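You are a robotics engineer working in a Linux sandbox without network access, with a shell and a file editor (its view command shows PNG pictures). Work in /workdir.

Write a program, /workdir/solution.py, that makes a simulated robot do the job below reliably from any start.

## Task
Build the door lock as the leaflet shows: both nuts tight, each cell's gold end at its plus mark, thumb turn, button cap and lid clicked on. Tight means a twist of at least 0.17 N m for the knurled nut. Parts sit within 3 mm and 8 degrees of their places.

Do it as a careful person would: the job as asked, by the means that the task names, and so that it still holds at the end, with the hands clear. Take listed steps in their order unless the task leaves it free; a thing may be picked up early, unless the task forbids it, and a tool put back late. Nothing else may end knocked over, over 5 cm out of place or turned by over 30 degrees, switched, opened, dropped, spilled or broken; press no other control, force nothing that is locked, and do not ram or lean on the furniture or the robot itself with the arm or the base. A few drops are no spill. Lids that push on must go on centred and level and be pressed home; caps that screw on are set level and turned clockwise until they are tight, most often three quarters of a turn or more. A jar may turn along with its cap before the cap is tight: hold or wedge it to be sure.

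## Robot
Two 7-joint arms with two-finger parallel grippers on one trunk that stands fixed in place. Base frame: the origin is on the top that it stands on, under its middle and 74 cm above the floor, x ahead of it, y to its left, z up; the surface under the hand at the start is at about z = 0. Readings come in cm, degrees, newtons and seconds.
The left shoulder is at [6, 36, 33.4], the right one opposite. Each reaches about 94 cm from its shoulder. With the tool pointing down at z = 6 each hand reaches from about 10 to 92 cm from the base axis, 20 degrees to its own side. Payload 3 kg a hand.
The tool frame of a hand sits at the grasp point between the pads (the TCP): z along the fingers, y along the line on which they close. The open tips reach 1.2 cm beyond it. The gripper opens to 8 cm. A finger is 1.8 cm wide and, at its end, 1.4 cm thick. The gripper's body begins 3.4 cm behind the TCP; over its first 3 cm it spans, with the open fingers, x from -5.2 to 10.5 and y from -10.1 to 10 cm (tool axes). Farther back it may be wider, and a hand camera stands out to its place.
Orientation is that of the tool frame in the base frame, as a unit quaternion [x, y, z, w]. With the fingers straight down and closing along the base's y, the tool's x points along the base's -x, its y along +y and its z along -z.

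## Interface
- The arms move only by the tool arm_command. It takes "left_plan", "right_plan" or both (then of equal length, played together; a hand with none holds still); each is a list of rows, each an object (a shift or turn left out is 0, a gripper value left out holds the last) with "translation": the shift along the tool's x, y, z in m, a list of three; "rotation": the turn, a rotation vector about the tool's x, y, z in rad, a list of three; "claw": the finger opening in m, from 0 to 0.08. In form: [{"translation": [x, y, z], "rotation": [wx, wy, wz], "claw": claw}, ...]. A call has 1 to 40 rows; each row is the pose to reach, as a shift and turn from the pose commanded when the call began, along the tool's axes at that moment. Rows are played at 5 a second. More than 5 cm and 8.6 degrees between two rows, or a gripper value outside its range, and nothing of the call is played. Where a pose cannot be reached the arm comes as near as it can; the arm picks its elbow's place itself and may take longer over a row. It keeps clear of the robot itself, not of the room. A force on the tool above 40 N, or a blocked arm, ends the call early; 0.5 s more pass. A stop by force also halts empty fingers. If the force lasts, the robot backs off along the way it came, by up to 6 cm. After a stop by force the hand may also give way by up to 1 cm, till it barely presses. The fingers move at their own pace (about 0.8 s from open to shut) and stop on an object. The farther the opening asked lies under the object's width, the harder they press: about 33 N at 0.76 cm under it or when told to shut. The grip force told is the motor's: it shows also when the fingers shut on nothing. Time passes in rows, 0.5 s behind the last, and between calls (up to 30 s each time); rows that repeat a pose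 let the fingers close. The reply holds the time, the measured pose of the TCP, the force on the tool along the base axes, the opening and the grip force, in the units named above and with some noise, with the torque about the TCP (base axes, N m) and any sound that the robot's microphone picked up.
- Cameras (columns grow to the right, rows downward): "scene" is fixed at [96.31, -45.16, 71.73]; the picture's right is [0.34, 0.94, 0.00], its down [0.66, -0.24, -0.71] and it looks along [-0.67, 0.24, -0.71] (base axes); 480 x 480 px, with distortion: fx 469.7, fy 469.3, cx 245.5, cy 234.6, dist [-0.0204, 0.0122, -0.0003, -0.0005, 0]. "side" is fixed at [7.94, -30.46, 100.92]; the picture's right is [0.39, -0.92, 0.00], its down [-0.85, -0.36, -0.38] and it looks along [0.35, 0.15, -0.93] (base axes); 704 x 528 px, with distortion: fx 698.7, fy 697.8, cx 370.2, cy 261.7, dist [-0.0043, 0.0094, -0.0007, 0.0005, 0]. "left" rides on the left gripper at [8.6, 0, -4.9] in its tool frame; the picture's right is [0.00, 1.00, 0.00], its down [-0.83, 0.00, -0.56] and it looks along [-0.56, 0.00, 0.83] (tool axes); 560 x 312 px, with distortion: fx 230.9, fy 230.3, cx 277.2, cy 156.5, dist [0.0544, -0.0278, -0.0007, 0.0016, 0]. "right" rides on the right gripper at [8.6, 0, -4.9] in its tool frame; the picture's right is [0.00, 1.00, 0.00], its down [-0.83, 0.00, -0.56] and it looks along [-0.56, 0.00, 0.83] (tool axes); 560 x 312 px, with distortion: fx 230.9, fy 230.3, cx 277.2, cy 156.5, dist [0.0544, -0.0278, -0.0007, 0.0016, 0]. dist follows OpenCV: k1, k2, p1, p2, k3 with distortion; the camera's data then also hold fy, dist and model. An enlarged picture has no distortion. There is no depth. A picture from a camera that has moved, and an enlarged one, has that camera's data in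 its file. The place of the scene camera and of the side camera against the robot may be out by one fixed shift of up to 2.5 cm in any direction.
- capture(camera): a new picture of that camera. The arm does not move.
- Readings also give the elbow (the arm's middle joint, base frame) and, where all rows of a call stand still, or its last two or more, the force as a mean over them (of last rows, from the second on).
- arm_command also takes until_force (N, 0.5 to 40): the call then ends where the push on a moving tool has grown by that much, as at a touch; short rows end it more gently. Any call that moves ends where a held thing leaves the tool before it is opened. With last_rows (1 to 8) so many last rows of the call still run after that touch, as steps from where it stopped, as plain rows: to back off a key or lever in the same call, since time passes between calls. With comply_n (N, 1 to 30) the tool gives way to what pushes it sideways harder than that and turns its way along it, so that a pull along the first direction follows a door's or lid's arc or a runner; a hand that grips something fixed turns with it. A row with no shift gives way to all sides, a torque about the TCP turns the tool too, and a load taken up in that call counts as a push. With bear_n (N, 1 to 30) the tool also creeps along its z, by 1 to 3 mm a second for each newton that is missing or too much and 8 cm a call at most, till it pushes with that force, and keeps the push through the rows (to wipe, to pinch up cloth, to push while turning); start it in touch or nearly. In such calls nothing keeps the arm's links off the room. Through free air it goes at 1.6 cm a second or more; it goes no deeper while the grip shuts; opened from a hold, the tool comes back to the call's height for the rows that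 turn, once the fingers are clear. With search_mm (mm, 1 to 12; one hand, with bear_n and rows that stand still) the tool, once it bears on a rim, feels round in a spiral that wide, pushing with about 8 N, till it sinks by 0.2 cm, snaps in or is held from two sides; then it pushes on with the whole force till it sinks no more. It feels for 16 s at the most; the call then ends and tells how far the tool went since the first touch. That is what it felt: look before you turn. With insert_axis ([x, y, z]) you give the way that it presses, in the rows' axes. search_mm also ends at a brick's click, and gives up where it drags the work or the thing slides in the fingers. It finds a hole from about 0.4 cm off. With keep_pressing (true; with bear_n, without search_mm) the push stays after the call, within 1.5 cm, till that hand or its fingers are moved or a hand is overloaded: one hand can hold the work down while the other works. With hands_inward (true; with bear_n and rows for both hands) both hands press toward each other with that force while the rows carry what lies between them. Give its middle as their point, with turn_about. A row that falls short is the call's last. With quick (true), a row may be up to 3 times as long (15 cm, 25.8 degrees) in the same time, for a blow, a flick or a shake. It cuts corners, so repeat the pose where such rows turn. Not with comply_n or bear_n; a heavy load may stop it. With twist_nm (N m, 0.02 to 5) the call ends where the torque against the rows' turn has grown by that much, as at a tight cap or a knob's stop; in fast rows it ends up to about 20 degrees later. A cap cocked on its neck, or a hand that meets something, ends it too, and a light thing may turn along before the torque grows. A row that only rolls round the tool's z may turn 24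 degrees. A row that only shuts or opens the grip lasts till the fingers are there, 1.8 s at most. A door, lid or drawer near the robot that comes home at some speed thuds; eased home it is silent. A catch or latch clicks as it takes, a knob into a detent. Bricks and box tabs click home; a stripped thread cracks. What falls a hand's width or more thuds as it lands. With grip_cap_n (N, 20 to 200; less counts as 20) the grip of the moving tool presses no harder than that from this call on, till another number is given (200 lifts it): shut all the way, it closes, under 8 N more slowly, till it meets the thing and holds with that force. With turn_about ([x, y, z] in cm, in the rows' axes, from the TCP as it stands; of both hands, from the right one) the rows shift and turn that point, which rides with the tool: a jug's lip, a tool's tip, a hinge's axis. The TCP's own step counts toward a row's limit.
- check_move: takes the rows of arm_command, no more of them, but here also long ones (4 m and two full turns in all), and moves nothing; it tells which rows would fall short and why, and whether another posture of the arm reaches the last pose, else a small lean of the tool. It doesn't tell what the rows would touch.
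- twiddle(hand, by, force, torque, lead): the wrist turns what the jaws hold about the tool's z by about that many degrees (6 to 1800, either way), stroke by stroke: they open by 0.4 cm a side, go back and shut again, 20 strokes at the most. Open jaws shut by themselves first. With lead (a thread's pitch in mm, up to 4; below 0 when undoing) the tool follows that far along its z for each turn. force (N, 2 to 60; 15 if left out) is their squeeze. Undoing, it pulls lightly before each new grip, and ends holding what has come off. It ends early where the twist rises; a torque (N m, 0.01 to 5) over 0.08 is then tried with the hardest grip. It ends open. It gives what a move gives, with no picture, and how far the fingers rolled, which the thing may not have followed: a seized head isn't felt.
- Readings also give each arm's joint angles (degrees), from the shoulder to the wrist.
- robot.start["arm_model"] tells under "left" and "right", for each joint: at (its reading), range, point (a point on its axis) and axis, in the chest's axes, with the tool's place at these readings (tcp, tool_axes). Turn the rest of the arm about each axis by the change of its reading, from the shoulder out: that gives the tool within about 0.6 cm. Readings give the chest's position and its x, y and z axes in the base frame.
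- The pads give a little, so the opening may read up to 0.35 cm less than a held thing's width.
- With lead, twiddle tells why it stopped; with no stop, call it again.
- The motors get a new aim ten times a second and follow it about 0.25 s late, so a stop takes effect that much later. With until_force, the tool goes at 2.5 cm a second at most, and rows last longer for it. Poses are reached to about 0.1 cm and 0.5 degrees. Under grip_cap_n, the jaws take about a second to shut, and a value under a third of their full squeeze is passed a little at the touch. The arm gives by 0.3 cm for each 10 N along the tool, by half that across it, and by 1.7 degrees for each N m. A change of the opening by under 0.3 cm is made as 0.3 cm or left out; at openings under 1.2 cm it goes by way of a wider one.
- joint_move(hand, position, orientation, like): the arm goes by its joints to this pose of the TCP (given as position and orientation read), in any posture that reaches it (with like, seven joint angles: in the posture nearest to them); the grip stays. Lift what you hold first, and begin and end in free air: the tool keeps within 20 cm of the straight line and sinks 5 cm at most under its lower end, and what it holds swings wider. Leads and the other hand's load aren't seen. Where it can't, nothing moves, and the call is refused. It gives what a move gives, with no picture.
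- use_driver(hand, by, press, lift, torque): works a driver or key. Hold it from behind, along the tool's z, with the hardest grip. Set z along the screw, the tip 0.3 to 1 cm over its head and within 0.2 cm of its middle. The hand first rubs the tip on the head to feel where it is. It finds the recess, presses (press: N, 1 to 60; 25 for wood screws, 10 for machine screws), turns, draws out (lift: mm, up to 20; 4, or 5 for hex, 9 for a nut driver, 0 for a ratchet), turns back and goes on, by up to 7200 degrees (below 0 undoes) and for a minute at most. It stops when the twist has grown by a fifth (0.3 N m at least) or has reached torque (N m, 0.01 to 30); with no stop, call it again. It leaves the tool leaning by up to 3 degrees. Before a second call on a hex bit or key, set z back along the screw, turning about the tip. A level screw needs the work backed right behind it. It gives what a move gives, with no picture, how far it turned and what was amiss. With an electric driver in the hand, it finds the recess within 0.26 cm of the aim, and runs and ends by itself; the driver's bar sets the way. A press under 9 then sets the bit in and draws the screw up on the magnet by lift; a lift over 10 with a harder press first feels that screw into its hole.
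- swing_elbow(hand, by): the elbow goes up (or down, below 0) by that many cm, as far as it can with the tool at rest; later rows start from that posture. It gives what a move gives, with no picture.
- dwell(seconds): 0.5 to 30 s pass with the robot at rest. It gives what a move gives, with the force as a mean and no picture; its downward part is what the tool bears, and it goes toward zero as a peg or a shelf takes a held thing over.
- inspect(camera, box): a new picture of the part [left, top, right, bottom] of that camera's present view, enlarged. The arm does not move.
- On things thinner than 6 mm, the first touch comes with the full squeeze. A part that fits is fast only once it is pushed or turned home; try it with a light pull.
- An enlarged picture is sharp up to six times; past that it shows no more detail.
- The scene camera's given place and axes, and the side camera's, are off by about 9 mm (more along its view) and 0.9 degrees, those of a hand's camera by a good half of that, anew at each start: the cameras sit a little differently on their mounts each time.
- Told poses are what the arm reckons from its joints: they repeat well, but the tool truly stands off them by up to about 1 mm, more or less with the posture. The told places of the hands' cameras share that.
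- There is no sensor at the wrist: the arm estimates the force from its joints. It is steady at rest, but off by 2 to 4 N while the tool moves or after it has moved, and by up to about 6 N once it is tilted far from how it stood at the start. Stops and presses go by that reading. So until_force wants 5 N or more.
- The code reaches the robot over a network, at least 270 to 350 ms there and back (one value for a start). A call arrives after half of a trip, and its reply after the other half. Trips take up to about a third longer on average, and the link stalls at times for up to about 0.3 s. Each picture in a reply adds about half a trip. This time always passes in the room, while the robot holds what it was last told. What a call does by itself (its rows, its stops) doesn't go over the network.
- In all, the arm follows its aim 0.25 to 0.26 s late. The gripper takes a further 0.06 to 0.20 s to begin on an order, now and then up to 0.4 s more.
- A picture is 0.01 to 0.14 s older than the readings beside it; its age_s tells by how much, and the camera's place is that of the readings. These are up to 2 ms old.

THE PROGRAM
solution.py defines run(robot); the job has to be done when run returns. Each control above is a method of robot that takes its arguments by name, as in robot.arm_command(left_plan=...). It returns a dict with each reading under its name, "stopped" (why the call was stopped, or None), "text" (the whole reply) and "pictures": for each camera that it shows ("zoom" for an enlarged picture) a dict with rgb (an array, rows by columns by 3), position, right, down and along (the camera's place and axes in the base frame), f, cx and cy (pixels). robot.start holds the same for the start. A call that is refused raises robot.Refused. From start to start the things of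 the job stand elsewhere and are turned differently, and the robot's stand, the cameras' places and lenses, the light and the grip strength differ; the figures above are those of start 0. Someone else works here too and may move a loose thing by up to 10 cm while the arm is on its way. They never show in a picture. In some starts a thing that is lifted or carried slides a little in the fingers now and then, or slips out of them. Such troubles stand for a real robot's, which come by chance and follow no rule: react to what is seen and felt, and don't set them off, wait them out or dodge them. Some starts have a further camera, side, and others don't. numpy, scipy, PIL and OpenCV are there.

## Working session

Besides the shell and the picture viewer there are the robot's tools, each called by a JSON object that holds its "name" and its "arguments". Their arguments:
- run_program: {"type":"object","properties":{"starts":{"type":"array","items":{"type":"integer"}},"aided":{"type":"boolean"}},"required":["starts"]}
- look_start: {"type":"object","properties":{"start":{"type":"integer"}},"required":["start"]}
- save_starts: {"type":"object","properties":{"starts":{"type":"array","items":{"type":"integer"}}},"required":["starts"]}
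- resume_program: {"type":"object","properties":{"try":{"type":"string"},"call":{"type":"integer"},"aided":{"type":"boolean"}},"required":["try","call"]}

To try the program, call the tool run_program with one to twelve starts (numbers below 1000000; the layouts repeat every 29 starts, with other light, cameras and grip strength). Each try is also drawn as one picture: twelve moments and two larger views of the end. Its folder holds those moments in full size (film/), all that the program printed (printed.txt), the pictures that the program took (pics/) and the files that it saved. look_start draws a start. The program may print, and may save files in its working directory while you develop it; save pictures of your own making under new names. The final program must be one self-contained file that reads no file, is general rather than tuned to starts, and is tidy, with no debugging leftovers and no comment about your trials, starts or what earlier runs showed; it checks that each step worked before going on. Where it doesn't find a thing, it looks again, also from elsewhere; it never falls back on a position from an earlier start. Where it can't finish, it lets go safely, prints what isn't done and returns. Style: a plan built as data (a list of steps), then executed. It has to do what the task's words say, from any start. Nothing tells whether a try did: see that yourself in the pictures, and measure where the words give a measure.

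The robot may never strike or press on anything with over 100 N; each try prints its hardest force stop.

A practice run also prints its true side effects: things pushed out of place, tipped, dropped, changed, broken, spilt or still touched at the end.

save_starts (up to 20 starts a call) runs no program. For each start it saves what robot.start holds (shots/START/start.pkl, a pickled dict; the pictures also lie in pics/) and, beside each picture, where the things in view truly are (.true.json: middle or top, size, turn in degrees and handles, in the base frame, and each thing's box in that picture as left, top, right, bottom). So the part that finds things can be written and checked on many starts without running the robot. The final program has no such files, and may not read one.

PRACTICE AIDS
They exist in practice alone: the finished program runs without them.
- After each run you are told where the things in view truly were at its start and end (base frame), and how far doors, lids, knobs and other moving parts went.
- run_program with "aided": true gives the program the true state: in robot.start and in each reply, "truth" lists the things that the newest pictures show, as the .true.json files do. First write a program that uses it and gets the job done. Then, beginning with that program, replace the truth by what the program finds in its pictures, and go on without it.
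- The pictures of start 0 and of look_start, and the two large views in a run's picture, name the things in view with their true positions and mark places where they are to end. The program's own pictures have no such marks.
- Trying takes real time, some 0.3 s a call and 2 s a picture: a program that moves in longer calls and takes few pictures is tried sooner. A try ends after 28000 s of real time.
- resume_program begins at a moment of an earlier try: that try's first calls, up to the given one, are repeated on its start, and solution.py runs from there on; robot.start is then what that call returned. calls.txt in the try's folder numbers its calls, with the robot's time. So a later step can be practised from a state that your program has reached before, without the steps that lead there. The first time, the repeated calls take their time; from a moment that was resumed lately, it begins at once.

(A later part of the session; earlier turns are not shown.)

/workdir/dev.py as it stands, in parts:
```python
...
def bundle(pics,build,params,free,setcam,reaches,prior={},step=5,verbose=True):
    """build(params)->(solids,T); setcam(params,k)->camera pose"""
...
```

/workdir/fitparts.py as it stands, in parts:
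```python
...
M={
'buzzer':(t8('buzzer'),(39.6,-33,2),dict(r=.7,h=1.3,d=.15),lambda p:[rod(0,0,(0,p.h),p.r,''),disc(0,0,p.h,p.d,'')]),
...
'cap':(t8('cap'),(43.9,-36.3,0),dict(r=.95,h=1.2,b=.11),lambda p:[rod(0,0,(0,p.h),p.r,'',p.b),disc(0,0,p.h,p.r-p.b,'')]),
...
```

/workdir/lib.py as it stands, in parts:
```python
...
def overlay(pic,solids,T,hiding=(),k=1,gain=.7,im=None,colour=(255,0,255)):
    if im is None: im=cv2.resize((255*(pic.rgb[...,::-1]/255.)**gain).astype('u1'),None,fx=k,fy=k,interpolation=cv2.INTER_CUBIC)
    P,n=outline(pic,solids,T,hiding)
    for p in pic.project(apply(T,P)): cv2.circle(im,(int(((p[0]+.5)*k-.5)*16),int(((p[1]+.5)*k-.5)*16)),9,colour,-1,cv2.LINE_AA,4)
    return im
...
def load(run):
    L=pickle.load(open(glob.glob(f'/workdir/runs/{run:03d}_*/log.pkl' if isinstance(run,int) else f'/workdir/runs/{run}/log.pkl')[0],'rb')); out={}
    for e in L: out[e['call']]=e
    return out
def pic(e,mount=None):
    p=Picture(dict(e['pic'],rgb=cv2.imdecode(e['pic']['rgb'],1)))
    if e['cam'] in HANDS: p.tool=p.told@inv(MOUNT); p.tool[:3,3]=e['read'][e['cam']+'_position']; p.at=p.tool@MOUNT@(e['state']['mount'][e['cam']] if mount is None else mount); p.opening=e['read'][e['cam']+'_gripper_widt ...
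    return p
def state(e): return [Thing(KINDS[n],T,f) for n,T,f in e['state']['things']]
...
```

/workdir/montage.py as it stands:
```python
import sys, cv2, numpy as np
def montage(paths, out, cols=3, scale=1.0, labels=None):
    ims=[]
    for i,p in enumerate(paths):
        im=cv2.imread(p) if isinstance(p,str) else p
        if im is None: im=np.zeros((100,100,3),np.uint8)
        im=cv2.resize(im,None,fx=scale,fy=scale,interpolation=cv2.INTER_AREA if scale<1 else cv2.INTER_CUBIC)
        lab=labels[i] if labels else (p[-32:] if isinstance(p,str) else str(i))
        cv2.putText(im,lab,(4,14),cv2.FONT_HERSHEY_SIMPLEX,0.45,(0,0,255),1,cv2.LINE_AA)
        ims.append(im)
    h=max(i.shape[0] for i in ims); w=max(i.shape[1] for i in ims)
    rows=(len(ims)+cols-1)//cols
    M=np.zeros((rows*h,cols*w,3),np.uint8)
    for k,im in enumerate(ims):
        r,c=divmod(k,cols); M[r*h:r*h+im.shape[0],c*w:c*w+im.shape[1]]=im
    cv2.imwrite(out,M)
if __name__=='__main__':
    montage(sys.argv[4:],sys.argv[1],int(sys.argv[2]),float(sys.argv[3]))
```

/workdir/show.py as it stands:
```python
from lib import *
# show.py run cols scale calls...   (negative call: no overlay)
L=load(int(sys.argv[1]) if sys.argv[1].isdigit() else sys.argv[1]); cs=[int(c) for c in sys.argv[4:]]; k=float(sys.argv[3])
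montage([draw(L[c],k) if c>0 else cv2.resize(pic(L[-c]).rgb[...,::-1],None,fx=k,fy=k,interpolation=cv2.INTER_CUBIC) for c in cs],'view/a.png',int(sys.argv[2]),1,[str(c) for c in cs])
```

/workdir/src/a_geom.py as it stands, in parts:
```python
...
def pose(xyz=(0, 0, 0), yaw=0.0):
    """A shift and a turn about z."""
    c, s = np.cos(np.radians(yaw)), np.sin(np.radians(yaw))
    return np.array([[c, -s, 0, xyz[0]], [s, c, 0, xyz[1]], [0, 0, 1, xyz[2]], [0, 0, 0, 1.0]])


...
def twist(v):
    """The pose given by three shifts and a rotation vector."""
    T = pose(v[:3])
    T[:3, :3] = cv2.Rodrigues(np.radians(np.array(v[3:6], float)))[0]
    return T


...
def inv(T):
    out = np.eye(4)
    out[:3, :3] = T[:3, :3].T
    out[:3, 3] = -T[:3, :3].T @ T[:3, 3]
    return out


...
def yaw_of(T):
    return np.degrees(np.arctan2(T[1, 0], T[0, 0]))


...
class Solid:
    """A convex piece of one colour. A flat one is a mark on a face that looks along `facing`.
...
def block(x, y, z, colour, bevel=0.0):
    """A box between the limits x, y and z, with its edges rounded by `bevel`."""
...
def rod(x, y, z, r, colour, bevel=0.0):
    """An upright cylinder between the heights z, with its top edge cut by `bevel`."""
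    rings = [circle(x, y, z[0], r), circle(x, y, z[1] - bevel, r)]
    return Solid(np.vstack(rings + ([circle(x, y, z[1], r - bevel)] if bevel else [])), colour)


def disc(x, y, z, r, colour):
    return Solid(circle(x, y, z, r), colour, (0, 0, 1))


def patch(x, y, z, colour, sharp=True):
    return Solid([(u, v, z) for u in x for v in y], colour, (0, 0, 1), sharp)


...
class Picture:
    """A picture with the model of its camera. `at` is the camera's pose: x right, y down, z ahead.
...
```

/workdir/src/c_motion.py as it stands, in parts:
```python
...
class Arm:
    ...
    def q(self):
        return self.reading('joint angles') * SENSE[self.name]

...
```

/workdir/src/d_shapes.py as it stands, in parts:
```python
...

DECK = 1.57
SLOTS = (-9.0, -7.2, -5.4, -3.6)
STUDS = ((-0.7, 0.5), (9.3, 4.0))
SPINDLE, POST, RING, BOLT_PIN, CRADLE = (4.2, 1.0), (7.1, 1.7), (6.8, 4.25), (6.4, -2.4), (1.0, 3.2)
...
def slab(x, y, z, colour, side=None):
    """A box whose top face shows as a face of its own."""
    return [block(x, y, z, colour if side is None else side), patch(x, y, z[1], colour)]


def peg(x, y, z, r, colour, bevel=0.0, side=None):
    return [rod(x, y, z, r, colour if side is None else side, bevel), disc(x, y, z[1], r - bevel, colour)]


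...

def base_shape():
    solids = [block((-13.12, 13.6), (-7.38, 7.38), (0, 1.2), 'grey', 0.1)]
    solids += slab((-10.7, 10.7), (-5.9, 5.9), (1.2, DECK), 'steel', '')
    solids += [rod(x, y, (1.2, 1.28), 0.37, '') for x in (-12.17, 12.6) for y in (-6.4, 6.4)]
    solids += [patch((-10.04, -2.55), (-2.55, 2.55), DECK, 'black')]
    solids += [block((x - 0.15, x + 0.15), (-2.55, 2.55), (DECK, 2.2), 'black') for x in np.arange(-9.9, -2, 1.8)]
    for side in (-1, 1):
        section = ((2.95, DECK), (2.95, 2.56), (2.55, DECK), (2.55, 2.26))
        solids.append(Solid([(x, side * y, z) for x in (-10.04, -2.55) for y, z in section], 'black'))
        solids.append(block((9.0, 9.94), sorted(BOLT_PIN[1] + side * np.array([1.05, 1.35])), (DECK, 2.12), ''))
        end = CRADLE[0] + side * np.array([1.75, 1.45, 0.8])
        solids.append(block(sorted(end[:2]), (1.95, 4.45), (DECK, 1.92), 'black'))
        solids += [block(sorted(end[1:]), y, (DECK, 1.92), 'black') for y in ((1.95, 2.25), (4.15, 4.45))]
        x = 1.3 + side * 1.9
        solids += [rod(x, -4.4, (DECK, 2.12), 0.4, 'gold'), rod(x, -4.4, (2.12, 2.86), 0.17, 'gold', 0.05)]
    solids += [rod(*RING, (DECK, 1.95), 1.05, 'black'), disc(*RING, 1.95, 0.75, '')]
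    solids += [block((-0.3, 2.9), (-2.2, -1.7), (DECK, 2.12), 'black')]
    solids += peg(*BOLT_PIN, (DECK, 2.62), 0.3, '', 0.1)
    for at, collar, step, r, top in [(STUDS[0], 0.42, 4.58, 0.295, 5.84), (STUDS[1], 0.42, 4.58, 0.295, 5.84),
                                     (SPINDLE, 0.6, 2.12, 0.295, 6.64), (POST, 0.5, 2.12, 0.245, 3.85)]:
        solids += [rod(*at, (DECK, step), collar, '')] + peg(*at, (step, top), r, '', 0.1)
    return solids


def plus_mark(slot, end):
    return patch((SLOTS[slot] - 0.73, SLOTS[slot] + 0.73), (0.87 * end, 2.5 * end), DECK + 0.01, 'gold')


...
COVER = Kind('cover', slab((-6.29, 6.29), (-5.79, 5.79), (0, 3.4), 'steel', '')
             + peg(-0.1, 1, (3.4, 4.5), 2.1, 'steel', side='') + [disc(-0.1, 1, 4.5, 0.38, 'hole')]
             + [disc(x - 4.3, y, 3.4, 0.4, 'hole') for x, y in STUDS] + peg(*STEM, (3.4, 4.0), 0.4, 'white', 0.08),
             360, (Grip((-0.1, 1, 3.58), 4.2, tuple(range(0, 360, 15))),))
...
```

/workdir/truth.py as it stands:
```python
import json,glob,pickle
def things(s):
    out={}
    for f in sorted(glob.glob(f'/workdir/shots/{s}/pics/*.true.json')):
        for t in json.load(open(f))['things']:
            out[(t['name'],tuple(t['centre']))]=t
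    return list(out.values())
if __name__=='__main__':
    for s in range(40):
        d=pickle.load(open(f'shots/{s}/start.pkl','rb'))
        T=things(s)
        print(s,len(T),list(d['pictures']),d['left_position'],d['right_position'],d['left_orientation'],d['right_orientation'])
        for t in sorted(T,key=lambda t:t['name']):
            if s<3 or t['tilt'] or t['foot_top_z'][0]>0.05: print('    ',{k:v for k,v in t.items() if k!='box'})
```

View /workdir/runs/009_start16/film.png

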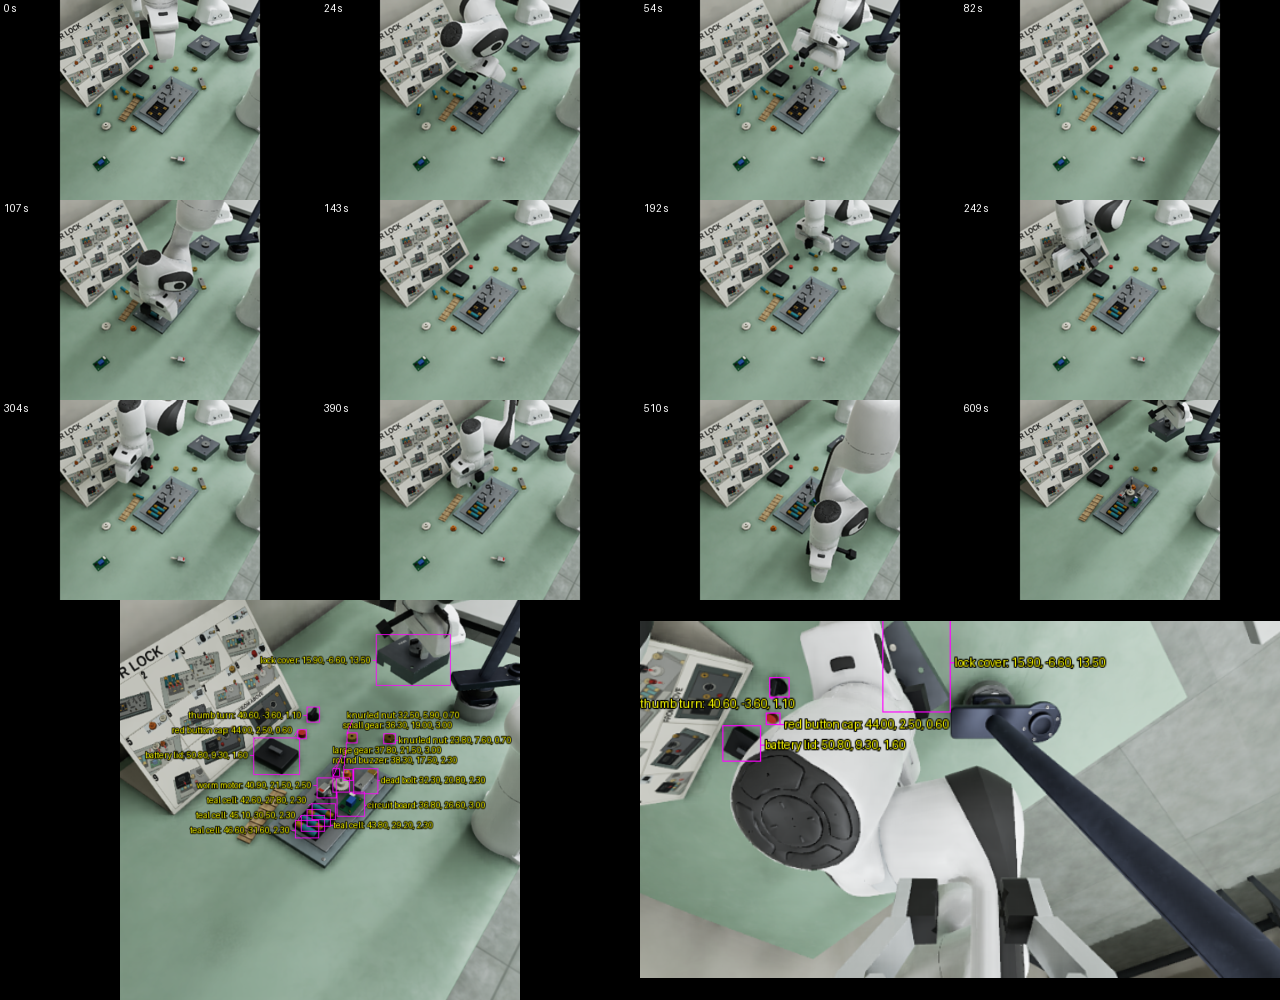

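```bash
cd /workdir && python - <<'E'
import re
p='src/d_shapes.py'; s=open(p).read()
a=s.index('def base_shape'); b=s.index('def plus_mark')
s=s[:a]+'''def base_shape():
    solids = [block((-13.12, 13.61), (-7.37, 7.37), (0, 1.26), 'grey', 0.1)]
    solids += slab((-10.7, 10.72), (-5.91, 5.91), (1.26, DECK), 'steel', '')
    solids += [rod(x, y, (1.26, 1.31), 0.36, '') for x in (-12.19, 12.62) for y in (-6.4, 6.4)]
    solids += [patch((-10.02, -2.55), (-2.55, 2.55), DECK, 'black')]
    solids += [block((x - 0.15, x + 0.15), (-2.55, 2.55), (DECK, 2.26), 'black') for x in np.arange(-9.9, -2, 1.8)]
    for side in (-1, 1):
        section = ((2.95, DECK), (2.95, 2.58), (2.55, DECK), (2.55, 2.32))
        solids.append(Solid([(x, side * y, z) for x in (-10.02, -2.55) for y, z in section], 'black'))
        solids.append(block((9.0, 9.94), sorted(BOLT_PIN[1] + side * np.array([1.05, 1.35])), (DECK, 2.16), ''))
        end = CRADLE[0] + side * np.array([1.75, 1.45, 0.8])
        solids.append(block(sorted(end[:2]), (1.95, 4.45), (DECK, 1.96), 'black'))
        solids += [block(sorted(end[1:]), y, (DECK, 1.96), 'black') for y in ((1.95, 2.25), (4.15, 4.45))]
        x = 1.3 + side * 1.9
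        solids += [rod(x, -4.4, (DECK, 2.17), 0.4, 'gold'), rod(x, -4.4, (2.17, 2.87), 0.176, 'gold', 0.05)]
    solids += [rod(*RING, (DECK, 1.99), 1.05, 'black'), disc(*RING, 1.99, 0.75, '')]
    solids += [block((-0.3, 2.9), (-2.2, -1.7), (DECK, 2.15), 'black')]
    solids += peg(*BOLT_PIN, (DECK, 2.68), 0.3, '', 0.1)
    for at, collar, step, r, top in [(STUDS[0], 0.42, 4.63, 0.295, 5.88), (STUDS[1], 0.42, 4.63, 0.295, 5.88),
                                     (SPINDLE, 0.6, 2.19, 0.295, 6.68), (POST, 0.5, 2.18, 0.245, 3.89)]:
        solids += [rod(*at, (DECK, step), collar, '')] + peg(*at, (step, top), r, '', 0.1)
    return solids


'''+s[b:]
s=s.replace('DECK = 1.57','DECK = 1.6').replace("(SLOTS[slot] - 0.73, SLOTS[slot] + 0.73), (0.87 * end, 2.5 * end)","(SLOTS[slot] - 0.75, SLOTS[slot] + 0.75), (0.85 * end, 2.55 * end)")
open(p,'w').write(s)
p='src/i_steps.py'; s=open(p).read()
s=s.replace('2.12)','2.2)'); open(p,'w').write(s)
E
cat src/i_steps.py | tail -16
cat > /tmp/a.py <<'E'
from lib import *
L=load(9)
for c in (308,310):
    e=L[c]; p=pic(e); print(c,yaw_of(p.tool),[ (t.at[:3,3].round(2),yaw_of(t.at)) for t in state(e) if t.kind is COVER], [(t['centre'],t['yaw'],t['size']) for t in e['read']['truth'] if 'cover' in t['name']])
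E
PYTHONPATH=. python /tmp/a.py; tail -8 runs/009_start16/calls.txt | cut -c1-300; python show.py 9 2 1.5 308 310 -308 -310
```

```text
def leaflet_steps(plus_ends):
    """The plan, for a holder with its plus marks at these ends (1 or -1 along y)."""
    return [*(Step(CELL, pose((x, 0, DECK), 90 - 90 * end), 1.0, 'press', 0.5) for x, end in zip(SLOTS, plus_ends)),
            Step(BUZZER, shift(*RING, DECK), 0.4),
            Step(BOLT, shift(BOLT_PIN[0] + 2.14, BOLT_PIN[1], DECK), 1.05),
            Step(BOARD, shift(1.3, -3.22, 2.2), 0.75),
            Step(MOTOR, shift(*CRADLE, DECK), 0.4),
            Step(LARGE_GEAR, shift(*SPINDLE, 2.2), 4.55),
            Step(SMALL_GEAR, shift(*POST, 2.2), 1.75),
            Step(COVER, COVER_SEAT, 5.1),
            *(Step(NUT, shift(*stud, COVER_TOP), 0.9, 'screw', 0.6) for stud in STUDS),
            Step(CAP, COVER_SEAT @ shift(*STEM, 3.4), 0.65, 'press'),
            Step(TURN, shift(*SPINDLE, DECK + 4.5), 0.6, 'press'),
            Step(LID, shift(-6.3, 0, DECK), 3.4, 'press')]
306 599.1 s joint_move
307 600.5 s arm_command
308 600.8 s capture
309 602.6 s arm_command
310 602.9 s inspect
311 604.9 s arm_command
312 606.8 s arm_command
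313 608.7 s arm_commandTraceback (most recent call last):
  File "/tmp/a.py", line 1, in <module>
    from lib import *
  File "/workdir/lib.py", line 2, in <module>
    for _f in sorted(glob.glob('/workdir/src/?_*.py')): exec(compile(open(_f).read(),_f,'exec'))
                                                        ~~~~^^^^^^^^^^^^^^^^^^^^^^^^^^^^^^^^^^^^
  File "/workdir/src/a_geom.py", line 9, in <module>
    import cv2
ModuleNotFoundError: No module named 'cv2'
```

View /workdir/view/a.png

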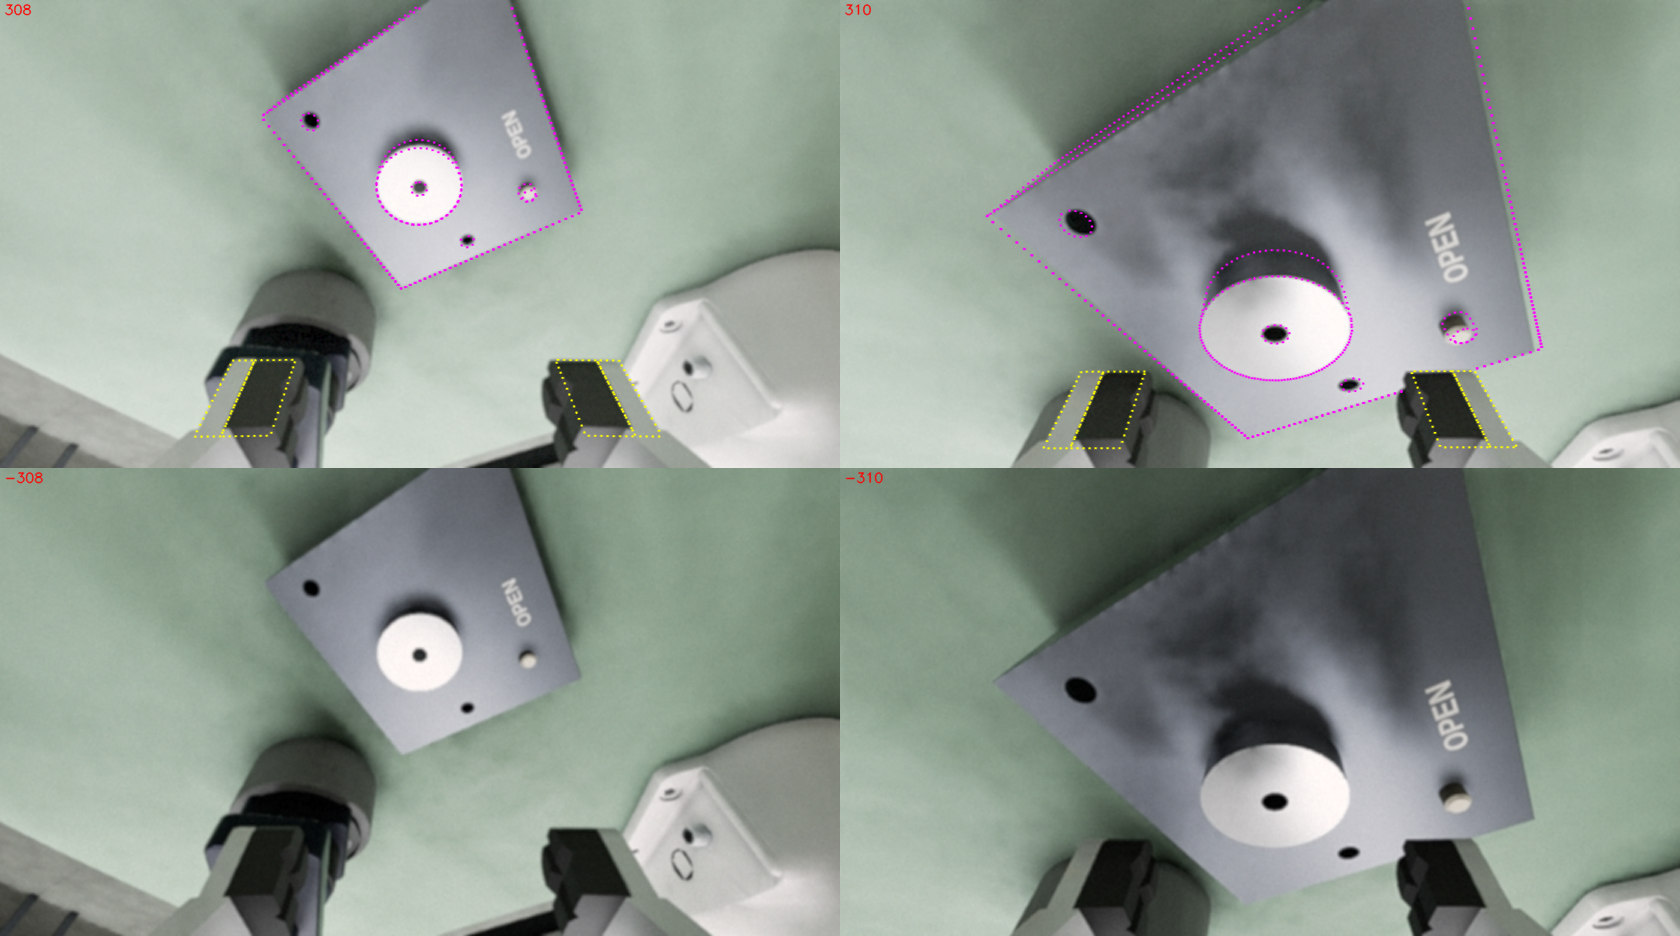

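```bash
cd /workdir && cat dev.py t_base.py; cat fitparts.py | head -60; cp /tmp/a.py t_a.py; python t_a.py
```

```text
import pickle,cv2,numpy as np,glob,sys
exec(open('/workdir/src/a_geom.py').read())
from montage import montage
def samples(pic,solids,T,step=5,others=()):
    """dev version: returns (solid idx,i,j,t), normals"""
    V=inv(pic.at)@T; eye=inv(V)[:3,3]; out=[];P=[];N=[]
    for k,s in enumerate(solids):
        if s.facing is not None and (eye-s.points[0])@s.facing<0.15*norm(eye-s.points[0]): continue
        loc=apply(V,s.points)
        if loc[:,2].min()<1: continue
        uv=pic.pixels(loc); i=cv2.convexHull((loc[:,:2]/loc[:,2:]*1000).astype('f4'),returnPoints=False)[:,0]; j=np.roll(i,-1)
        d=uv[j]-uv[i]; L=norm(d); cum=np.r_[0,np.cumsum(L)]
        at=np.arange(step/2,cum[-1],step); e=np.searchsorted(cum,at)-1; t=(at-cum[e])/L[e]
        n=np.c_[d[e,1],-d[e,0]]/L[e,None]
        out.append(np.c_[np.full(len(e),k),i[e],j[e],t]); N.append(n); P.append(s.points[i[e]]*(1-t[:,None])+s.points[j[e]]*t[:,None])
    out=np.vstack(out);N=np.vstack(N);P=np.vstack(P)
    uv=pic.pixels(apply(V,P)); ok=pic.inside(uv,3)
    ok[ok]=~blocked(eye,P[ok],list(solids)+list(others))
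    return out[ok],N[ok],uv[ok]
def where(solids,idx):
    off=np.r_[0,np.cumsum([len(s.points) for s in solids])]; A=np.vstack([s.points for s in solids])
    k=idx[:,0].astype(int); t=idx[:,3:4]
    return A[off[k]+idx[:,1].astype(int)]*(1-t)+A[off[k]+idx[:,2].astype(int)]*t
def measure(pic,uv,n,reach):
    s=np.arange(-reach-1.5,reach+1.51,0.5); tg=np.c_[-n[:,1],n[:,0]]
    prof=sum(sample(pic.light,(uv+k*tg)[:,None]+s[None,:,None]*n[:,None]) for k in(-1,0,1))/3
    g=norm(prof[:,4:]-prof[:,:-4]); h=norm(tone(prof)[:,4:]-tone(prof)[:,:-4]); s=s[2:-2]
    peak=(g[:,1:-1]>=g[:,:-2])&(g[:,1:-1]>g[:,2:])
    k=np.argmax(np.sqrt(h[:,1:-1])*peak*np.exp(-(s[1:-1]/reach)**2),1)+1; r=np.arange(len(k))
    a,b,c=g[r,k-1],g[r,k],g[r,k+1]
    return s[k]+(0.25*(a-c)/np.minimum(a-2*b+c,-1e-9)).clip(-.25,.25)*peak[r,k-1],h[r,k]*peak[r,k-1]
def overlay(pic,solids,T,k=2,gain=1.0,step=4):
    im=cv2.resize((255*(pic.rgb[...,::-1]/255.)**gain).astype('u1'),None,fx=k,fy=k,interpolation=cv2.INTER_CUBIC)
    idx,n,uv=samples(pic,solids,T,step)
    for p in uv: cv2.circle(im,(int(((p[0]+.5)*k-.5)*16),int(((p[1]+.5)*k-.5)*16)),10,(255,0,255),-1,cv2.LINE_AA,4)
    return im
def toolpose(read,h):
    T=pose(read[h+'_position']); T[:3,:3]=Rotation.from_quat(read[h+'_orientation']).as_matrix(); return T
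def bundle(pics,build,params,free,setcam,reaches,prior={},step=5,verbose=True):
    """build(params)->(solids,T); setcam(params,k)->camera pose"""
    for reach in reaches:
        solids,T=build(params); obs=[]
        for k,p in enumerate(pics):
            p.at=setcam(params,k); idx,n,uv=samples(p,solids,T,step)
            if len(uv)==0: obs.append(None); continue
            rp=max(1.5,reach*p.focal[0]/norm(p.at[:3,3]-T[:3,3]))
            d,g=measure(p,uv,n,rp); ok=g>0.5
            obs.append((idx[ok],n[ok],uv[ok]+d[ok,None]*n[ok],np.minimum(g[ok]/2,1),rp))
        def res(q):
            so,T=build(q)
            return np.concatenate([((p.pixels(apply(inv(setcam(q,k))@T,where(so,o[0])))-o[2])*o[1]).sum(1) for k,(p,o) in enumerate(zip(pics,obs)) if o])
        r=res(params); J=np.array([(res({**params,f:params[f]+1e-3})-r)/1e-3 for f in free]).T
        w0=np.concatenate([o[3] for o in obs if o]); sc=np.concatenate([np.full(len(o[3]),max(.5,o[4]/4)) for o in obs if o])
        x=np.zeros(len(free)); pw=np.array([1/prior[f][1]**2 if f in prior else 0 for f in free]); p0=np.array([prior[f][0]-params[f] if f in prior else 0 for f in free])
        for it in range(6):
            w=w0/(1+((r+J@x)/sc)**2)**2
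            H=J.T@(J*w[:,None])+np.diag(pw+3); x=np.linalg.solve(H,-J.T@(w*r)+pw*p0)
        for f,v in zip(free,x): params[f]+=v
        if verbose: print('reach',reach,'n',len(r),'median px',np.median(np.abs(r+J@x)).round(3))
    for k,p in enumerate(pics): p.at=setcam(params,k)
    return params
from lib import *
import dev,types
L6=pickle.load(open('runs/006_start1/log.pkl','rb')); m6=twist([-.274,-.372,1.271,-.043,.395,-.343]); P6=pose((30.42,-23.86,0),-90.06)
L9=load(9); M=pickle.load(open('m9.pkl','rb')); P9=pose((40.09,25.27,0),-134.85)
groups=[]
for idx in([1,2,3,4,5,6],[8,9,10,11],[13,14,15],[17,18,19,20],[22,23,24],[26,27,28]):
    g=[Picture(L6[i]['pic']) for i in idx]
    for p in g: p.at=inv(P6)@p.told@m6
    groups.append(g)
for cs in((11,12),(27,28)):
    g=[pic(L9[c],M[L9[c]['cam']]) for c in cs]
    for p in g: p.at=inv(P9)@p.at
    groups.append(g)
pics=[p for g in groups for p in g]; G=[k for k,g in enumerate(groups) for p in g]; A0=[p.at.copy() for p in pics]
P=dict(D=1.6,sx0=-13.15,sx1=13.6,sy=7.4,sz=1.2,sb=.1,px0=-10.7,px1=10.7,py=5.9,pz=1.6,scx0=-12.17,scx1=12.6,scy=6.4,scr=.37,scz=1.3,hx0=-10.04,hx1=-2.55,hy=2.55,dw=.15,dz=2.23,wy=2.95,wz=2.6,wi=2.3,gz=2.15,gx0=9.0,gx1=9.94,g0=1.05,g1=1.35,cz=1.95,c0=1.75,c1=1.45,c2=.8,cy0=1.25,cy1=.95,bz=2.17,br=.4,bt=2.9,btr=.17,rr=1.05,ri=.75,rz=1.98,kx0=-.3,kx1=2.9,ky0=-2.2,ky1=-1.7,kz=2.15,pt=2.67,pr=.3,Ac=.42,As=4.6,Ar=.295,At=5.88,Sc=.6,Ss=2.17,Sr=.295,St=6.68,Qc=.5,Qs=2.17,Qr=.245,Qt=3.88,bev=.1,ms=.73,m0=.87,m1=2.5)
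def build(q):
    g=types.SimpleNamespace(**q); D=g.D
    S=[block((g.sx0,g.sx1),(-g.sy,g.sy),(0,g.sz),'',g.sb)]+slab((g.px0,g.px1),(-g.py,g.py),(g.sz,g.pz),'')
    S+=[rod(x,y,(g.sz,g.scz),g.scr,'') for x in(g.scx0,g.scx1) for y in(-g.scy,g.scy)]
    S+=[block((x-g.dw,x+g.dw),(-g.hy,g.hy),(D,g.dz),'') for x in np.arange(-9.9,-2,1.8)]
    for s in(-1,1):
        S.append(Solid([(x,s*y,z) for x in(g.hx0,g.hx1) for y,z in((g.wy,D),(g.wy,g.wz),(g.hy,D),(g.hy,g.wi))],''))
        S.append(block((g.gx0,g.gx1),sorted(-2.4+s*np.array([g.g0,g.g1])),(D,g.gz),''))
        e=1+s*np.array([g.c0,g.c1,g.c2]); S.append(block(sorted(e[:2]),(3.2-g.cy0,3.2+g.cy0),(D,g.cz),''))
        S+=[block(sorted(e[1:]),sorted(3.2+u*np.array([g.cy0,g.cy1])),(D,g.cz),'') for u in(-1,1)]
        S+=[rod(1.3+s*1.9,-4.4,(D,g.bz),g.br,''),rod(1.3+s*1.9,-4.4,(g.bz,g.bt),g.btr,'',.05)]
    S+=[rod(*RING,(D,g.rz),g.rr,''),disc(*RING,g.rz,g.ri,''),block((g.kx0,g.kx1),(g.ky0,g.ky1),(D,g.kz),'')]+peg(*BOLT_PIN,(D,g.pt),g.pr,'',g.bev)
    for at,c,st,r,t in[(STUDS[0],g.Ac,g.As,g.Ar,g.At),(STUDS[1],g.Ac,g.As,g.Ar,g.At),(SPINDLE,g.Sc,g.Ss,g.Sr,g.St),(POST,g.Qc,g.Qs,g.Qr,g.Qt)]:
        S+=[rod(*at,(D,st),c,'')]+peg(*at,(st,t),r,'',g.bev)
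    S+=[patch((x-g.ms,x+g.ms),(g.m0*e,g.m1*e),D+.01,'') for x,e in zip(SLOTS,(1,-1,1,-1))]
    return S,np.eye(4)
shape=[k for k in P if k not in('D','sb')]; P0=dict(P)
for k in range(len(groups)):
    for j in range(6): P[f'v{k}{j}']=0.
views=[k for k in P if k[0]=='v']
cam=lambda q,k:twist([q[f'v{G[k]}{j}'] for j in range(6)])@A0[k]
dev.Solid=Solid
dev.bundle(pics,build,P,views,cam,[.15,.1],step=8)
dev.bundle(pics,build,P,views+shape,cam,[.1,.07,.05],{k:(P0[k],.05) for k in shape},step=6)
print(' '.join(f'{k}={P[k]:.3f}' for k in shape)); print(np.array([P[k] for k in views]).reshape(-1,6).round(3))
S,T=build(P); montage([dev.overlay(pics[i],S,T,1.5,.7,6) for i in(1,7,11,13,14,21)],'view/a.png',2)
from dev import *
import json,types
L6=pickle.load(open('runs/006_start1/log.pkl','rb')); L8=pickle.load(open('runs/008_start1/log.pkl','rb'))
D=twist([-.274,-.372,1.271,-.043,.395,-.343])
def lying(x,z,r,colour,axis):  # cylinder along axis 0/1
    s=rod(0,0,x,r,colour); T=shift(z=z)@(turn(y=90) if axis==0 else turn(x=-90)); return s.moved(T)
t8=lambda t:[l for l in L8 if l['tag']==t]
M={
'buzzer':(t8('buzzer'),(39.6,-33,2),dict(r=.7,h=1.3,d=.15),lambda p:[rod(0,0,(0,p.h),p.r,''),disc(0,0,p.h,p.d,'')]),
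'small':(t8('small'),(39.6,-9.5,0),dict(r=1.07,h=.6,hr=.65,H=1.6,d=.29),lambda p:[disc(0,0,p.h,p.r,''),rod(0,0,(p.h,p.H),p.hr,''),disc(0,0,p.H,p.hr,''),disc(0,0,p.H,p.d,'')]),
'large':([L6[i] for i in(126,128,130,132)],(20.4,3.7,0),dict(r=1.65,h=.6,hr=.85,H=1.6,d=.34),lambda p:[disc(0,0,p.h,p.r,''),rod(0,0,(p.h,p.H),p.hr,''),disc(0,0,p.H,p.hr,''),disc(0,0,p.H,p.d,'')]),
'nut':(t8('nut'),(33,-50.2,0),dict(r=1.22,h=1.4,d=.3,t=1.18,z0=.4),lambda p:[rod(0,0,(p.z0,p.h-.05),p.r,''),disc(0,0,p.h,p.t,''),disc(0,0,p.h,p.d,'')]),
'cap':(t8('cap'),(43.9,-36.3,0),dict(r=.95,h=1.2,b=.11),lambda p:[rod(0,0,(0,p.h),p.r,'',p.b),disc(0,0,p.h,p.r-p.b,'')]),
'turn':(t8('turn'),(40,-55.2,-4),dict(r=1.5,h=.6,l=1.7,w=.45,H=2.2,b=.25,z0=.6),lambda p:[rod(0,0,(0,p.h),p.r,''),block((-p.l,p.l),(-p.w,p.w),(p.z0,p.H),'',p.b)]),
'bolt':(t8('bolt')+[L6[i] for i in(30,32,34,36)],(31.1,-42.2,-89),dict(x0=-3.2,x1=1.9,x2=3.2,w=1,W=1,h=1.2,H=1.3,hx=-2.15,d=.38,b=.15),lambda p:[block((p.x0,p.x1),(-p.w,p.w),(0,p.h),''),block((p.x1,p.x2),(-p.W,p.W),(0,p.H),'',p.b),disc(p.hx,0,p.h,p.d,'')]),
'cell':([L6[i] for i in(94,96,98,100)],(37.2,-4.5,-136),dict(a=-2.5,b=1.0,c=2.4,d=2.5,r=.7,n=.25),lambda p:[lying((p.a,p.b),.7,p.r,'',1),lying((p.b,p.c),.7,p.r,'',1),lying((p.c,p.d),.7,p.n,'',1)]),
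'motor':([L6[i] for i in(118,120,122,124)],(27.3,12.5,42),dict(x0=-2.5,x1=.15,w=.9,h=1.7,b=.25,s=.12,sz=.85,w0=.8,w1=2.5,wr=.38,r0=-2.35,r1=-1.75,rw=.65),lambda p:[block((p.x0,p.x1),(-p.w,p.w),(0,p.h),'',p.b),lying((p.x1,p.w0),p.sz,p.s,'',0),lying((p.w0,p.w1),p.sz,p.wr,'',0),patch((p.r0,p.r1),(-p.rw,p.rw),p.h+.01,'')]),
'board':([L6[i] for i in(110,112,114,116)],(38.7,2.7,80),dict(l=2.5,w=1.8,t=.16,rx=1,ry0=-.85,ry1=.65,H=1.6,hx=1.9,hy=-1.2,d=.27,p0=1.6,p1=2.3,q0=.2,q1=1.4,ph=.7,c0=-2.1,c1=-1.3,e0=.4,e1=1.25,ch=.3),
  lambda p:[block((-p.l,p.l),(-p.w,p.w),(0,p.t),''),block((-p.rx,p.rx),(p.ry0,p.ry1),(p.t,p.H),'',.08),disc(p.hx,p.hy,p.t,p.d,''),disc(-p.hx,p.hy,p.t,p.d,''),block((p.p0,p.p1),(p.q0,p.q1),(p.t,p.ph),''),block((p.c0,p.c1),(p.e0,p.e1),(p.t,p.ch),'')]),
'cover':(t8('cover'),(54.1,-60.4,11),dict(l=6.3,w=5.8,h=3.3,bx=0,by=1,br=2.1,H=4.5,d=.37,ax=-4.9,ay=.5,cx=5.1,cy=4,e=.42,sx=-3.2,sy=-3.6,sr=.4,sh=4.0),
  lambda p:[block((-p.l,p.l),(-p.w,p.w),(0,p.h),''),rod(p.bx,p.by,(p.h,p.H),p.br,''),disc(p.bx,p.by,p.H,p.br,''),disc(p.bx,p.by,p.H,p.d,''),disc(p.ax,p.ay,p.h,p.e,''),disc(p.cx,p.cy,p.h,p.e,''),rod(p.sx,p.sy,(p.h,p.sh),p.sr,'',.08)]),
'lid':(t8('lid'),(47,-28.1,-129),dict(l=4.15,w=3.35,h=2.2,b=.25,hl=1.7,hw=.55,H=3.2,hb=.2),lambda p:[block((-p.l,p.l),(-p.w,p.w),(0,p.h),'',p.b),block((-p.hl,p.hl),(-p.hw,p.hw),(p.h-.1,p.H),'',p.hb)]),
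}
ims=[]
for name in sys.argv[1:] or M:
    logs,(x,y,yaw),shape,f=M[name]; pics=[Picture(l['pic']) for l in logs]
    P=dict(shape,X=x,Y=y,A=yaw); prior={k:(v,.3) for k,v in shape.items()}; prior.update(X=(x,.003),Y=(y,.003),A=(yaw,.5))
    top={'buzzer':'h','nut':'h','cap':'h','motor':'h','cell':'r'}.get(name,'H'); prior[top]=(shape[top],.0005)
    for k in range(len(pics)):
        for j in range(3): P[f'v{k}{j}']=0.; prior[f'v{k}{j}']=(0,.03)
    build=lambda q:(f(types.SimpleNamespace(**q)),pose((q['X'],q['Y'],0),q['A']))
    cam=lambda q,k:shift(*[q[f'v{k}{j}'] for j in range(3)])@pics[k].told@D
    big=name in('cover','board','lid','bolt','motor','cell')
    bundle(pics,build,P,[k for k in P if k[0]=='v' or k=='A'],cam,[.3,.2,.15,.1],prior,verbose=False)
    bundle(pics,build,P,list(P),cam,[.15,.12,.1,.08,.06,.05,.04,.04],prior,verbose=False)
    print(name,{k:round(float(v),2) for k,v in P.items() if k[0]!='v'},'view max',round(max(abs(v) for k,v in P.items() if k[0]=='v'),3))
    ims+=[overlay(p,*build(P),k=1,gain=.7,step=6) for p in (pics[0],pics[min(2,len(pics)-1)])]
montage(ims,'view/a.png',4,.85)
308 10.186378821794651 [(array([15.9, -6.6,  0. ]), np.float64(40.0))] [([15.9, -6.6, 2.3], 40.0, [12.6, 11.6, 4.5])]
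310 10.976445482917308 [(array([16.1 , -6.57, -0.02]), np.float64(40.909888547857214))] [([15.9, -6.6, 2.3], 40.0, [12.6, 11.6, 4.5])]
```

```bash
cd /workdir && cat > t_cover.py <<'E'
from lib import *
import dev,types
L8=pickle.load(open('runs/008_start1/log.pkl','rb')); D=twist([-.274,-.372,1.271,-.043,.395,-.343])
L9=load(9); M=pickle.load(open('m9.pkl','rb'))
pics=[Picture(l['pic']) for l in L8 if l['tag']=='cover']
for p in pics: p.at=inv(pose((54.1,-60.4,0),11))@p.told@D
G=[0]*len(pics)
for c in(308,310):
    p=pic(L9[c],M['left']); p.at=inv(pose((15.9,-6.6,0),40))@p.at; pics.append(p); G.append(1)
print(G); A0=[p.at.copy() for p in pics]
P=dict(l=6.3,w=5.8,h=3.25,bx=-.1,by=1,br=2.1,H=4.5,d=.37,ax=-5,ay=.5,cx=5.,cy=4,e=.4,sx=-3.5,sy=-3.6,sr=.4,sh=3.9); shape=list(P); P0=dict(P)
def build(q):
    p=types.SimpleNamespace(**q)
    return slab((-p.l,p.l),(-p.w,p.w),(0,p.h),'')+[rod(p.bx,p.by,(p.h,p.H),p.br,''),disc(p.bx,p.by,p.H,p.br,''),disc(p.bx,p.by,p.H,p.d,''),disc(p.ax,p.ay,p.h,p.e,''),disc(p.cx,p.cy,p.h,p.e,'')]+peg(p.sx,p.sy,(p.h,p.sh),p.sr,'',.05),np.eye(4)
pr={k:(P0[k],.1) for k in shape}; pr.update(l=(6.3,.002),w=(5.8,.002),H=(4.5,.002))
for k in range(2):
    for j in range(6): P[f'v{k}{j}']=0.; pr[f'v{k}{j}']=(0,[.3,.3,.1,.05,.05,2][j])
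views=[k for k in P if k[0]=='v']
cam=lambda q,k:twist([q[f'v{G[k]}{j}'] for j in range(6)])@A0[k]
dev.Solid=Solid
dev.bundle(pics,build,P,views,cam,[.4,.3,.15,.1],pr,step=6)
dev.bundle(pics,build,P,views+shape,cam,[.15,.1,.07,.05],pr,step=6)
print(' '.join(f'{k}={P[k]:.3f}' for k in shape)); print(np.array([P[k] for k in views]).reshape(-1,6).round(3))
S,T=build(P); montage([dev.overlay(pics[i],S,T,1.5,.7,6) for i in(0,1,2,-1)],'view/a.png',2)
E
python t_cover.py; python fitparts.py buzzer small large nut cap turn bolt cell motor board lid 2>&1 | cut -c1-330; python t_cover.py >/dev/null
```

```text
[0, 0, 0, 0, 0, 0, 1, 1]
reach 0.4 n 3509 median px 0.62
reach 0.3 n 3459 median px 0.566
reach 0.15 n 3436 median px 0.495
reach 0.1 n 3352 median px 0.465
reach 0.15 n 3432 median px 0.281
reach 0.1 n 3380 median px 0.279
reach 0.07 n 3328 median px 0.284
reach 0.05 n 3307 median px 0.287
l=6.299 w=5.794 h=3.370 bx=-0.110 by=1.000 br=2.093 H=4.500 d=0.387 ax=-5.017 ay=0.497 cx=4.985 cy=3.997 e=0.404 sx=-3.508 sy=-3.593 sr=0.397 sh=3.953
[[ 0.042  0.034  0.066 -0.001 -0.004  0.275]
 [-0.046  0.042  0.111 -0.001 -0.029  0.035]]
buzzer {'r': 0.69, 'h': 1.3, 'd': 0.14, 'X': 39.59, 'Y': -33.0, 'A': 2.05} view max 0.184
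small {'r': 1.06, 'h': 0.6, 'hr': 0.65, 'H': 1.6, 'd': 0.29, 'X': 39.59, 'Y': -9.5, 'A': -0.13} view max 0.126
large {'r': 1.64, 'h': 0.6, 'hr': 0.85, 'H': 1.6, 'd': 0.34, 'X': 20.4, 'Y': 3.7, 'A': -0.12} view max 0.125
nut {'r': 1.21, 'h': 1.4, 'd': 0.33, 't': 1.17, 'z0': 0.37, 'X': 33.0, 'Y': -50.2, 'A': -0.86} view max 0.065
cap {'r': 0.94, 'h': 1.2, 'b': 0.1, 'X': 43.89, 'Y': -36.3, 'A': 0.03} view max 0.133
turn {'r': 1.49, 'h': 0.71, 'l': 1.69, 'w': 0.44, 'H': 2.2, 'b': 0.29, 'z0': 0.68, 'X': 40.0, 'Y': -55.2, 'A': -3.66} view max 0.113
bolt {'x0': -3.15, 'x1': 1.86, 'x2': 3.2, 'w': 0.97, 'W': 1.01, 'h': 1.2, 'H': 1.3, 'hx': -2.13, 'd': 0.39, 'b': 0.19, 'X': 31.1, 'Y': -42.2, 'A': -89.34} view max 0.111
cell {'a': -2.47, 'b': 0.88, 'c': 2.33, 'd': 2.51, 'r': 0.7, 'n': 0.24, 'X': 37.2, 'Y': -4.5, 'A': -135.77} view max 0.098
motor {'x0': -2.51, 'x1': 0.16, 'w': 0.89, 'h': 1.7, 'b': 0.28, 's': 0.16, 'sz': 0.91, 'w0': 0.76, 'w1': 2.41, 'wr': 0.36, 'r0': -2.42, 'r1': -1.82, 'rw': 0.59, 'X': 27.3, 'Y': 12.5, 'A': 42.1} view max 0.092
board {'l': 2.49, 'w': 1.79, 't': 0.17, 'rx': 0.92, 'ry0': -0.88, 'ry1': 0.5, 'H': 1.6, 'hx': 1.92, 'hy': -1.18, 'd': 0.27, 'p0': 1.55, 'p1': 2.23, 'q0': 0.21, 'q1': 1.39, 'ph': 0.68, 'c0': -2.15, 'c1': -1.25, 'e0': 0.35, 'e1': 1.25, 'ch': 0.33, 'X': 38.69, 'Y': 2.7, 'A': 79.51} view max 0.175
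lid {'l': 4.1, 'w': 3.3, 'h': 2.2, 'b': 0.22, 'hl': 1.77, 'hw': 0.61, 'H': 3.2, 'hb': 0.29, 'X': 47.0, 'Y': -28.1, 'A': -128.93} view max 0.172
```

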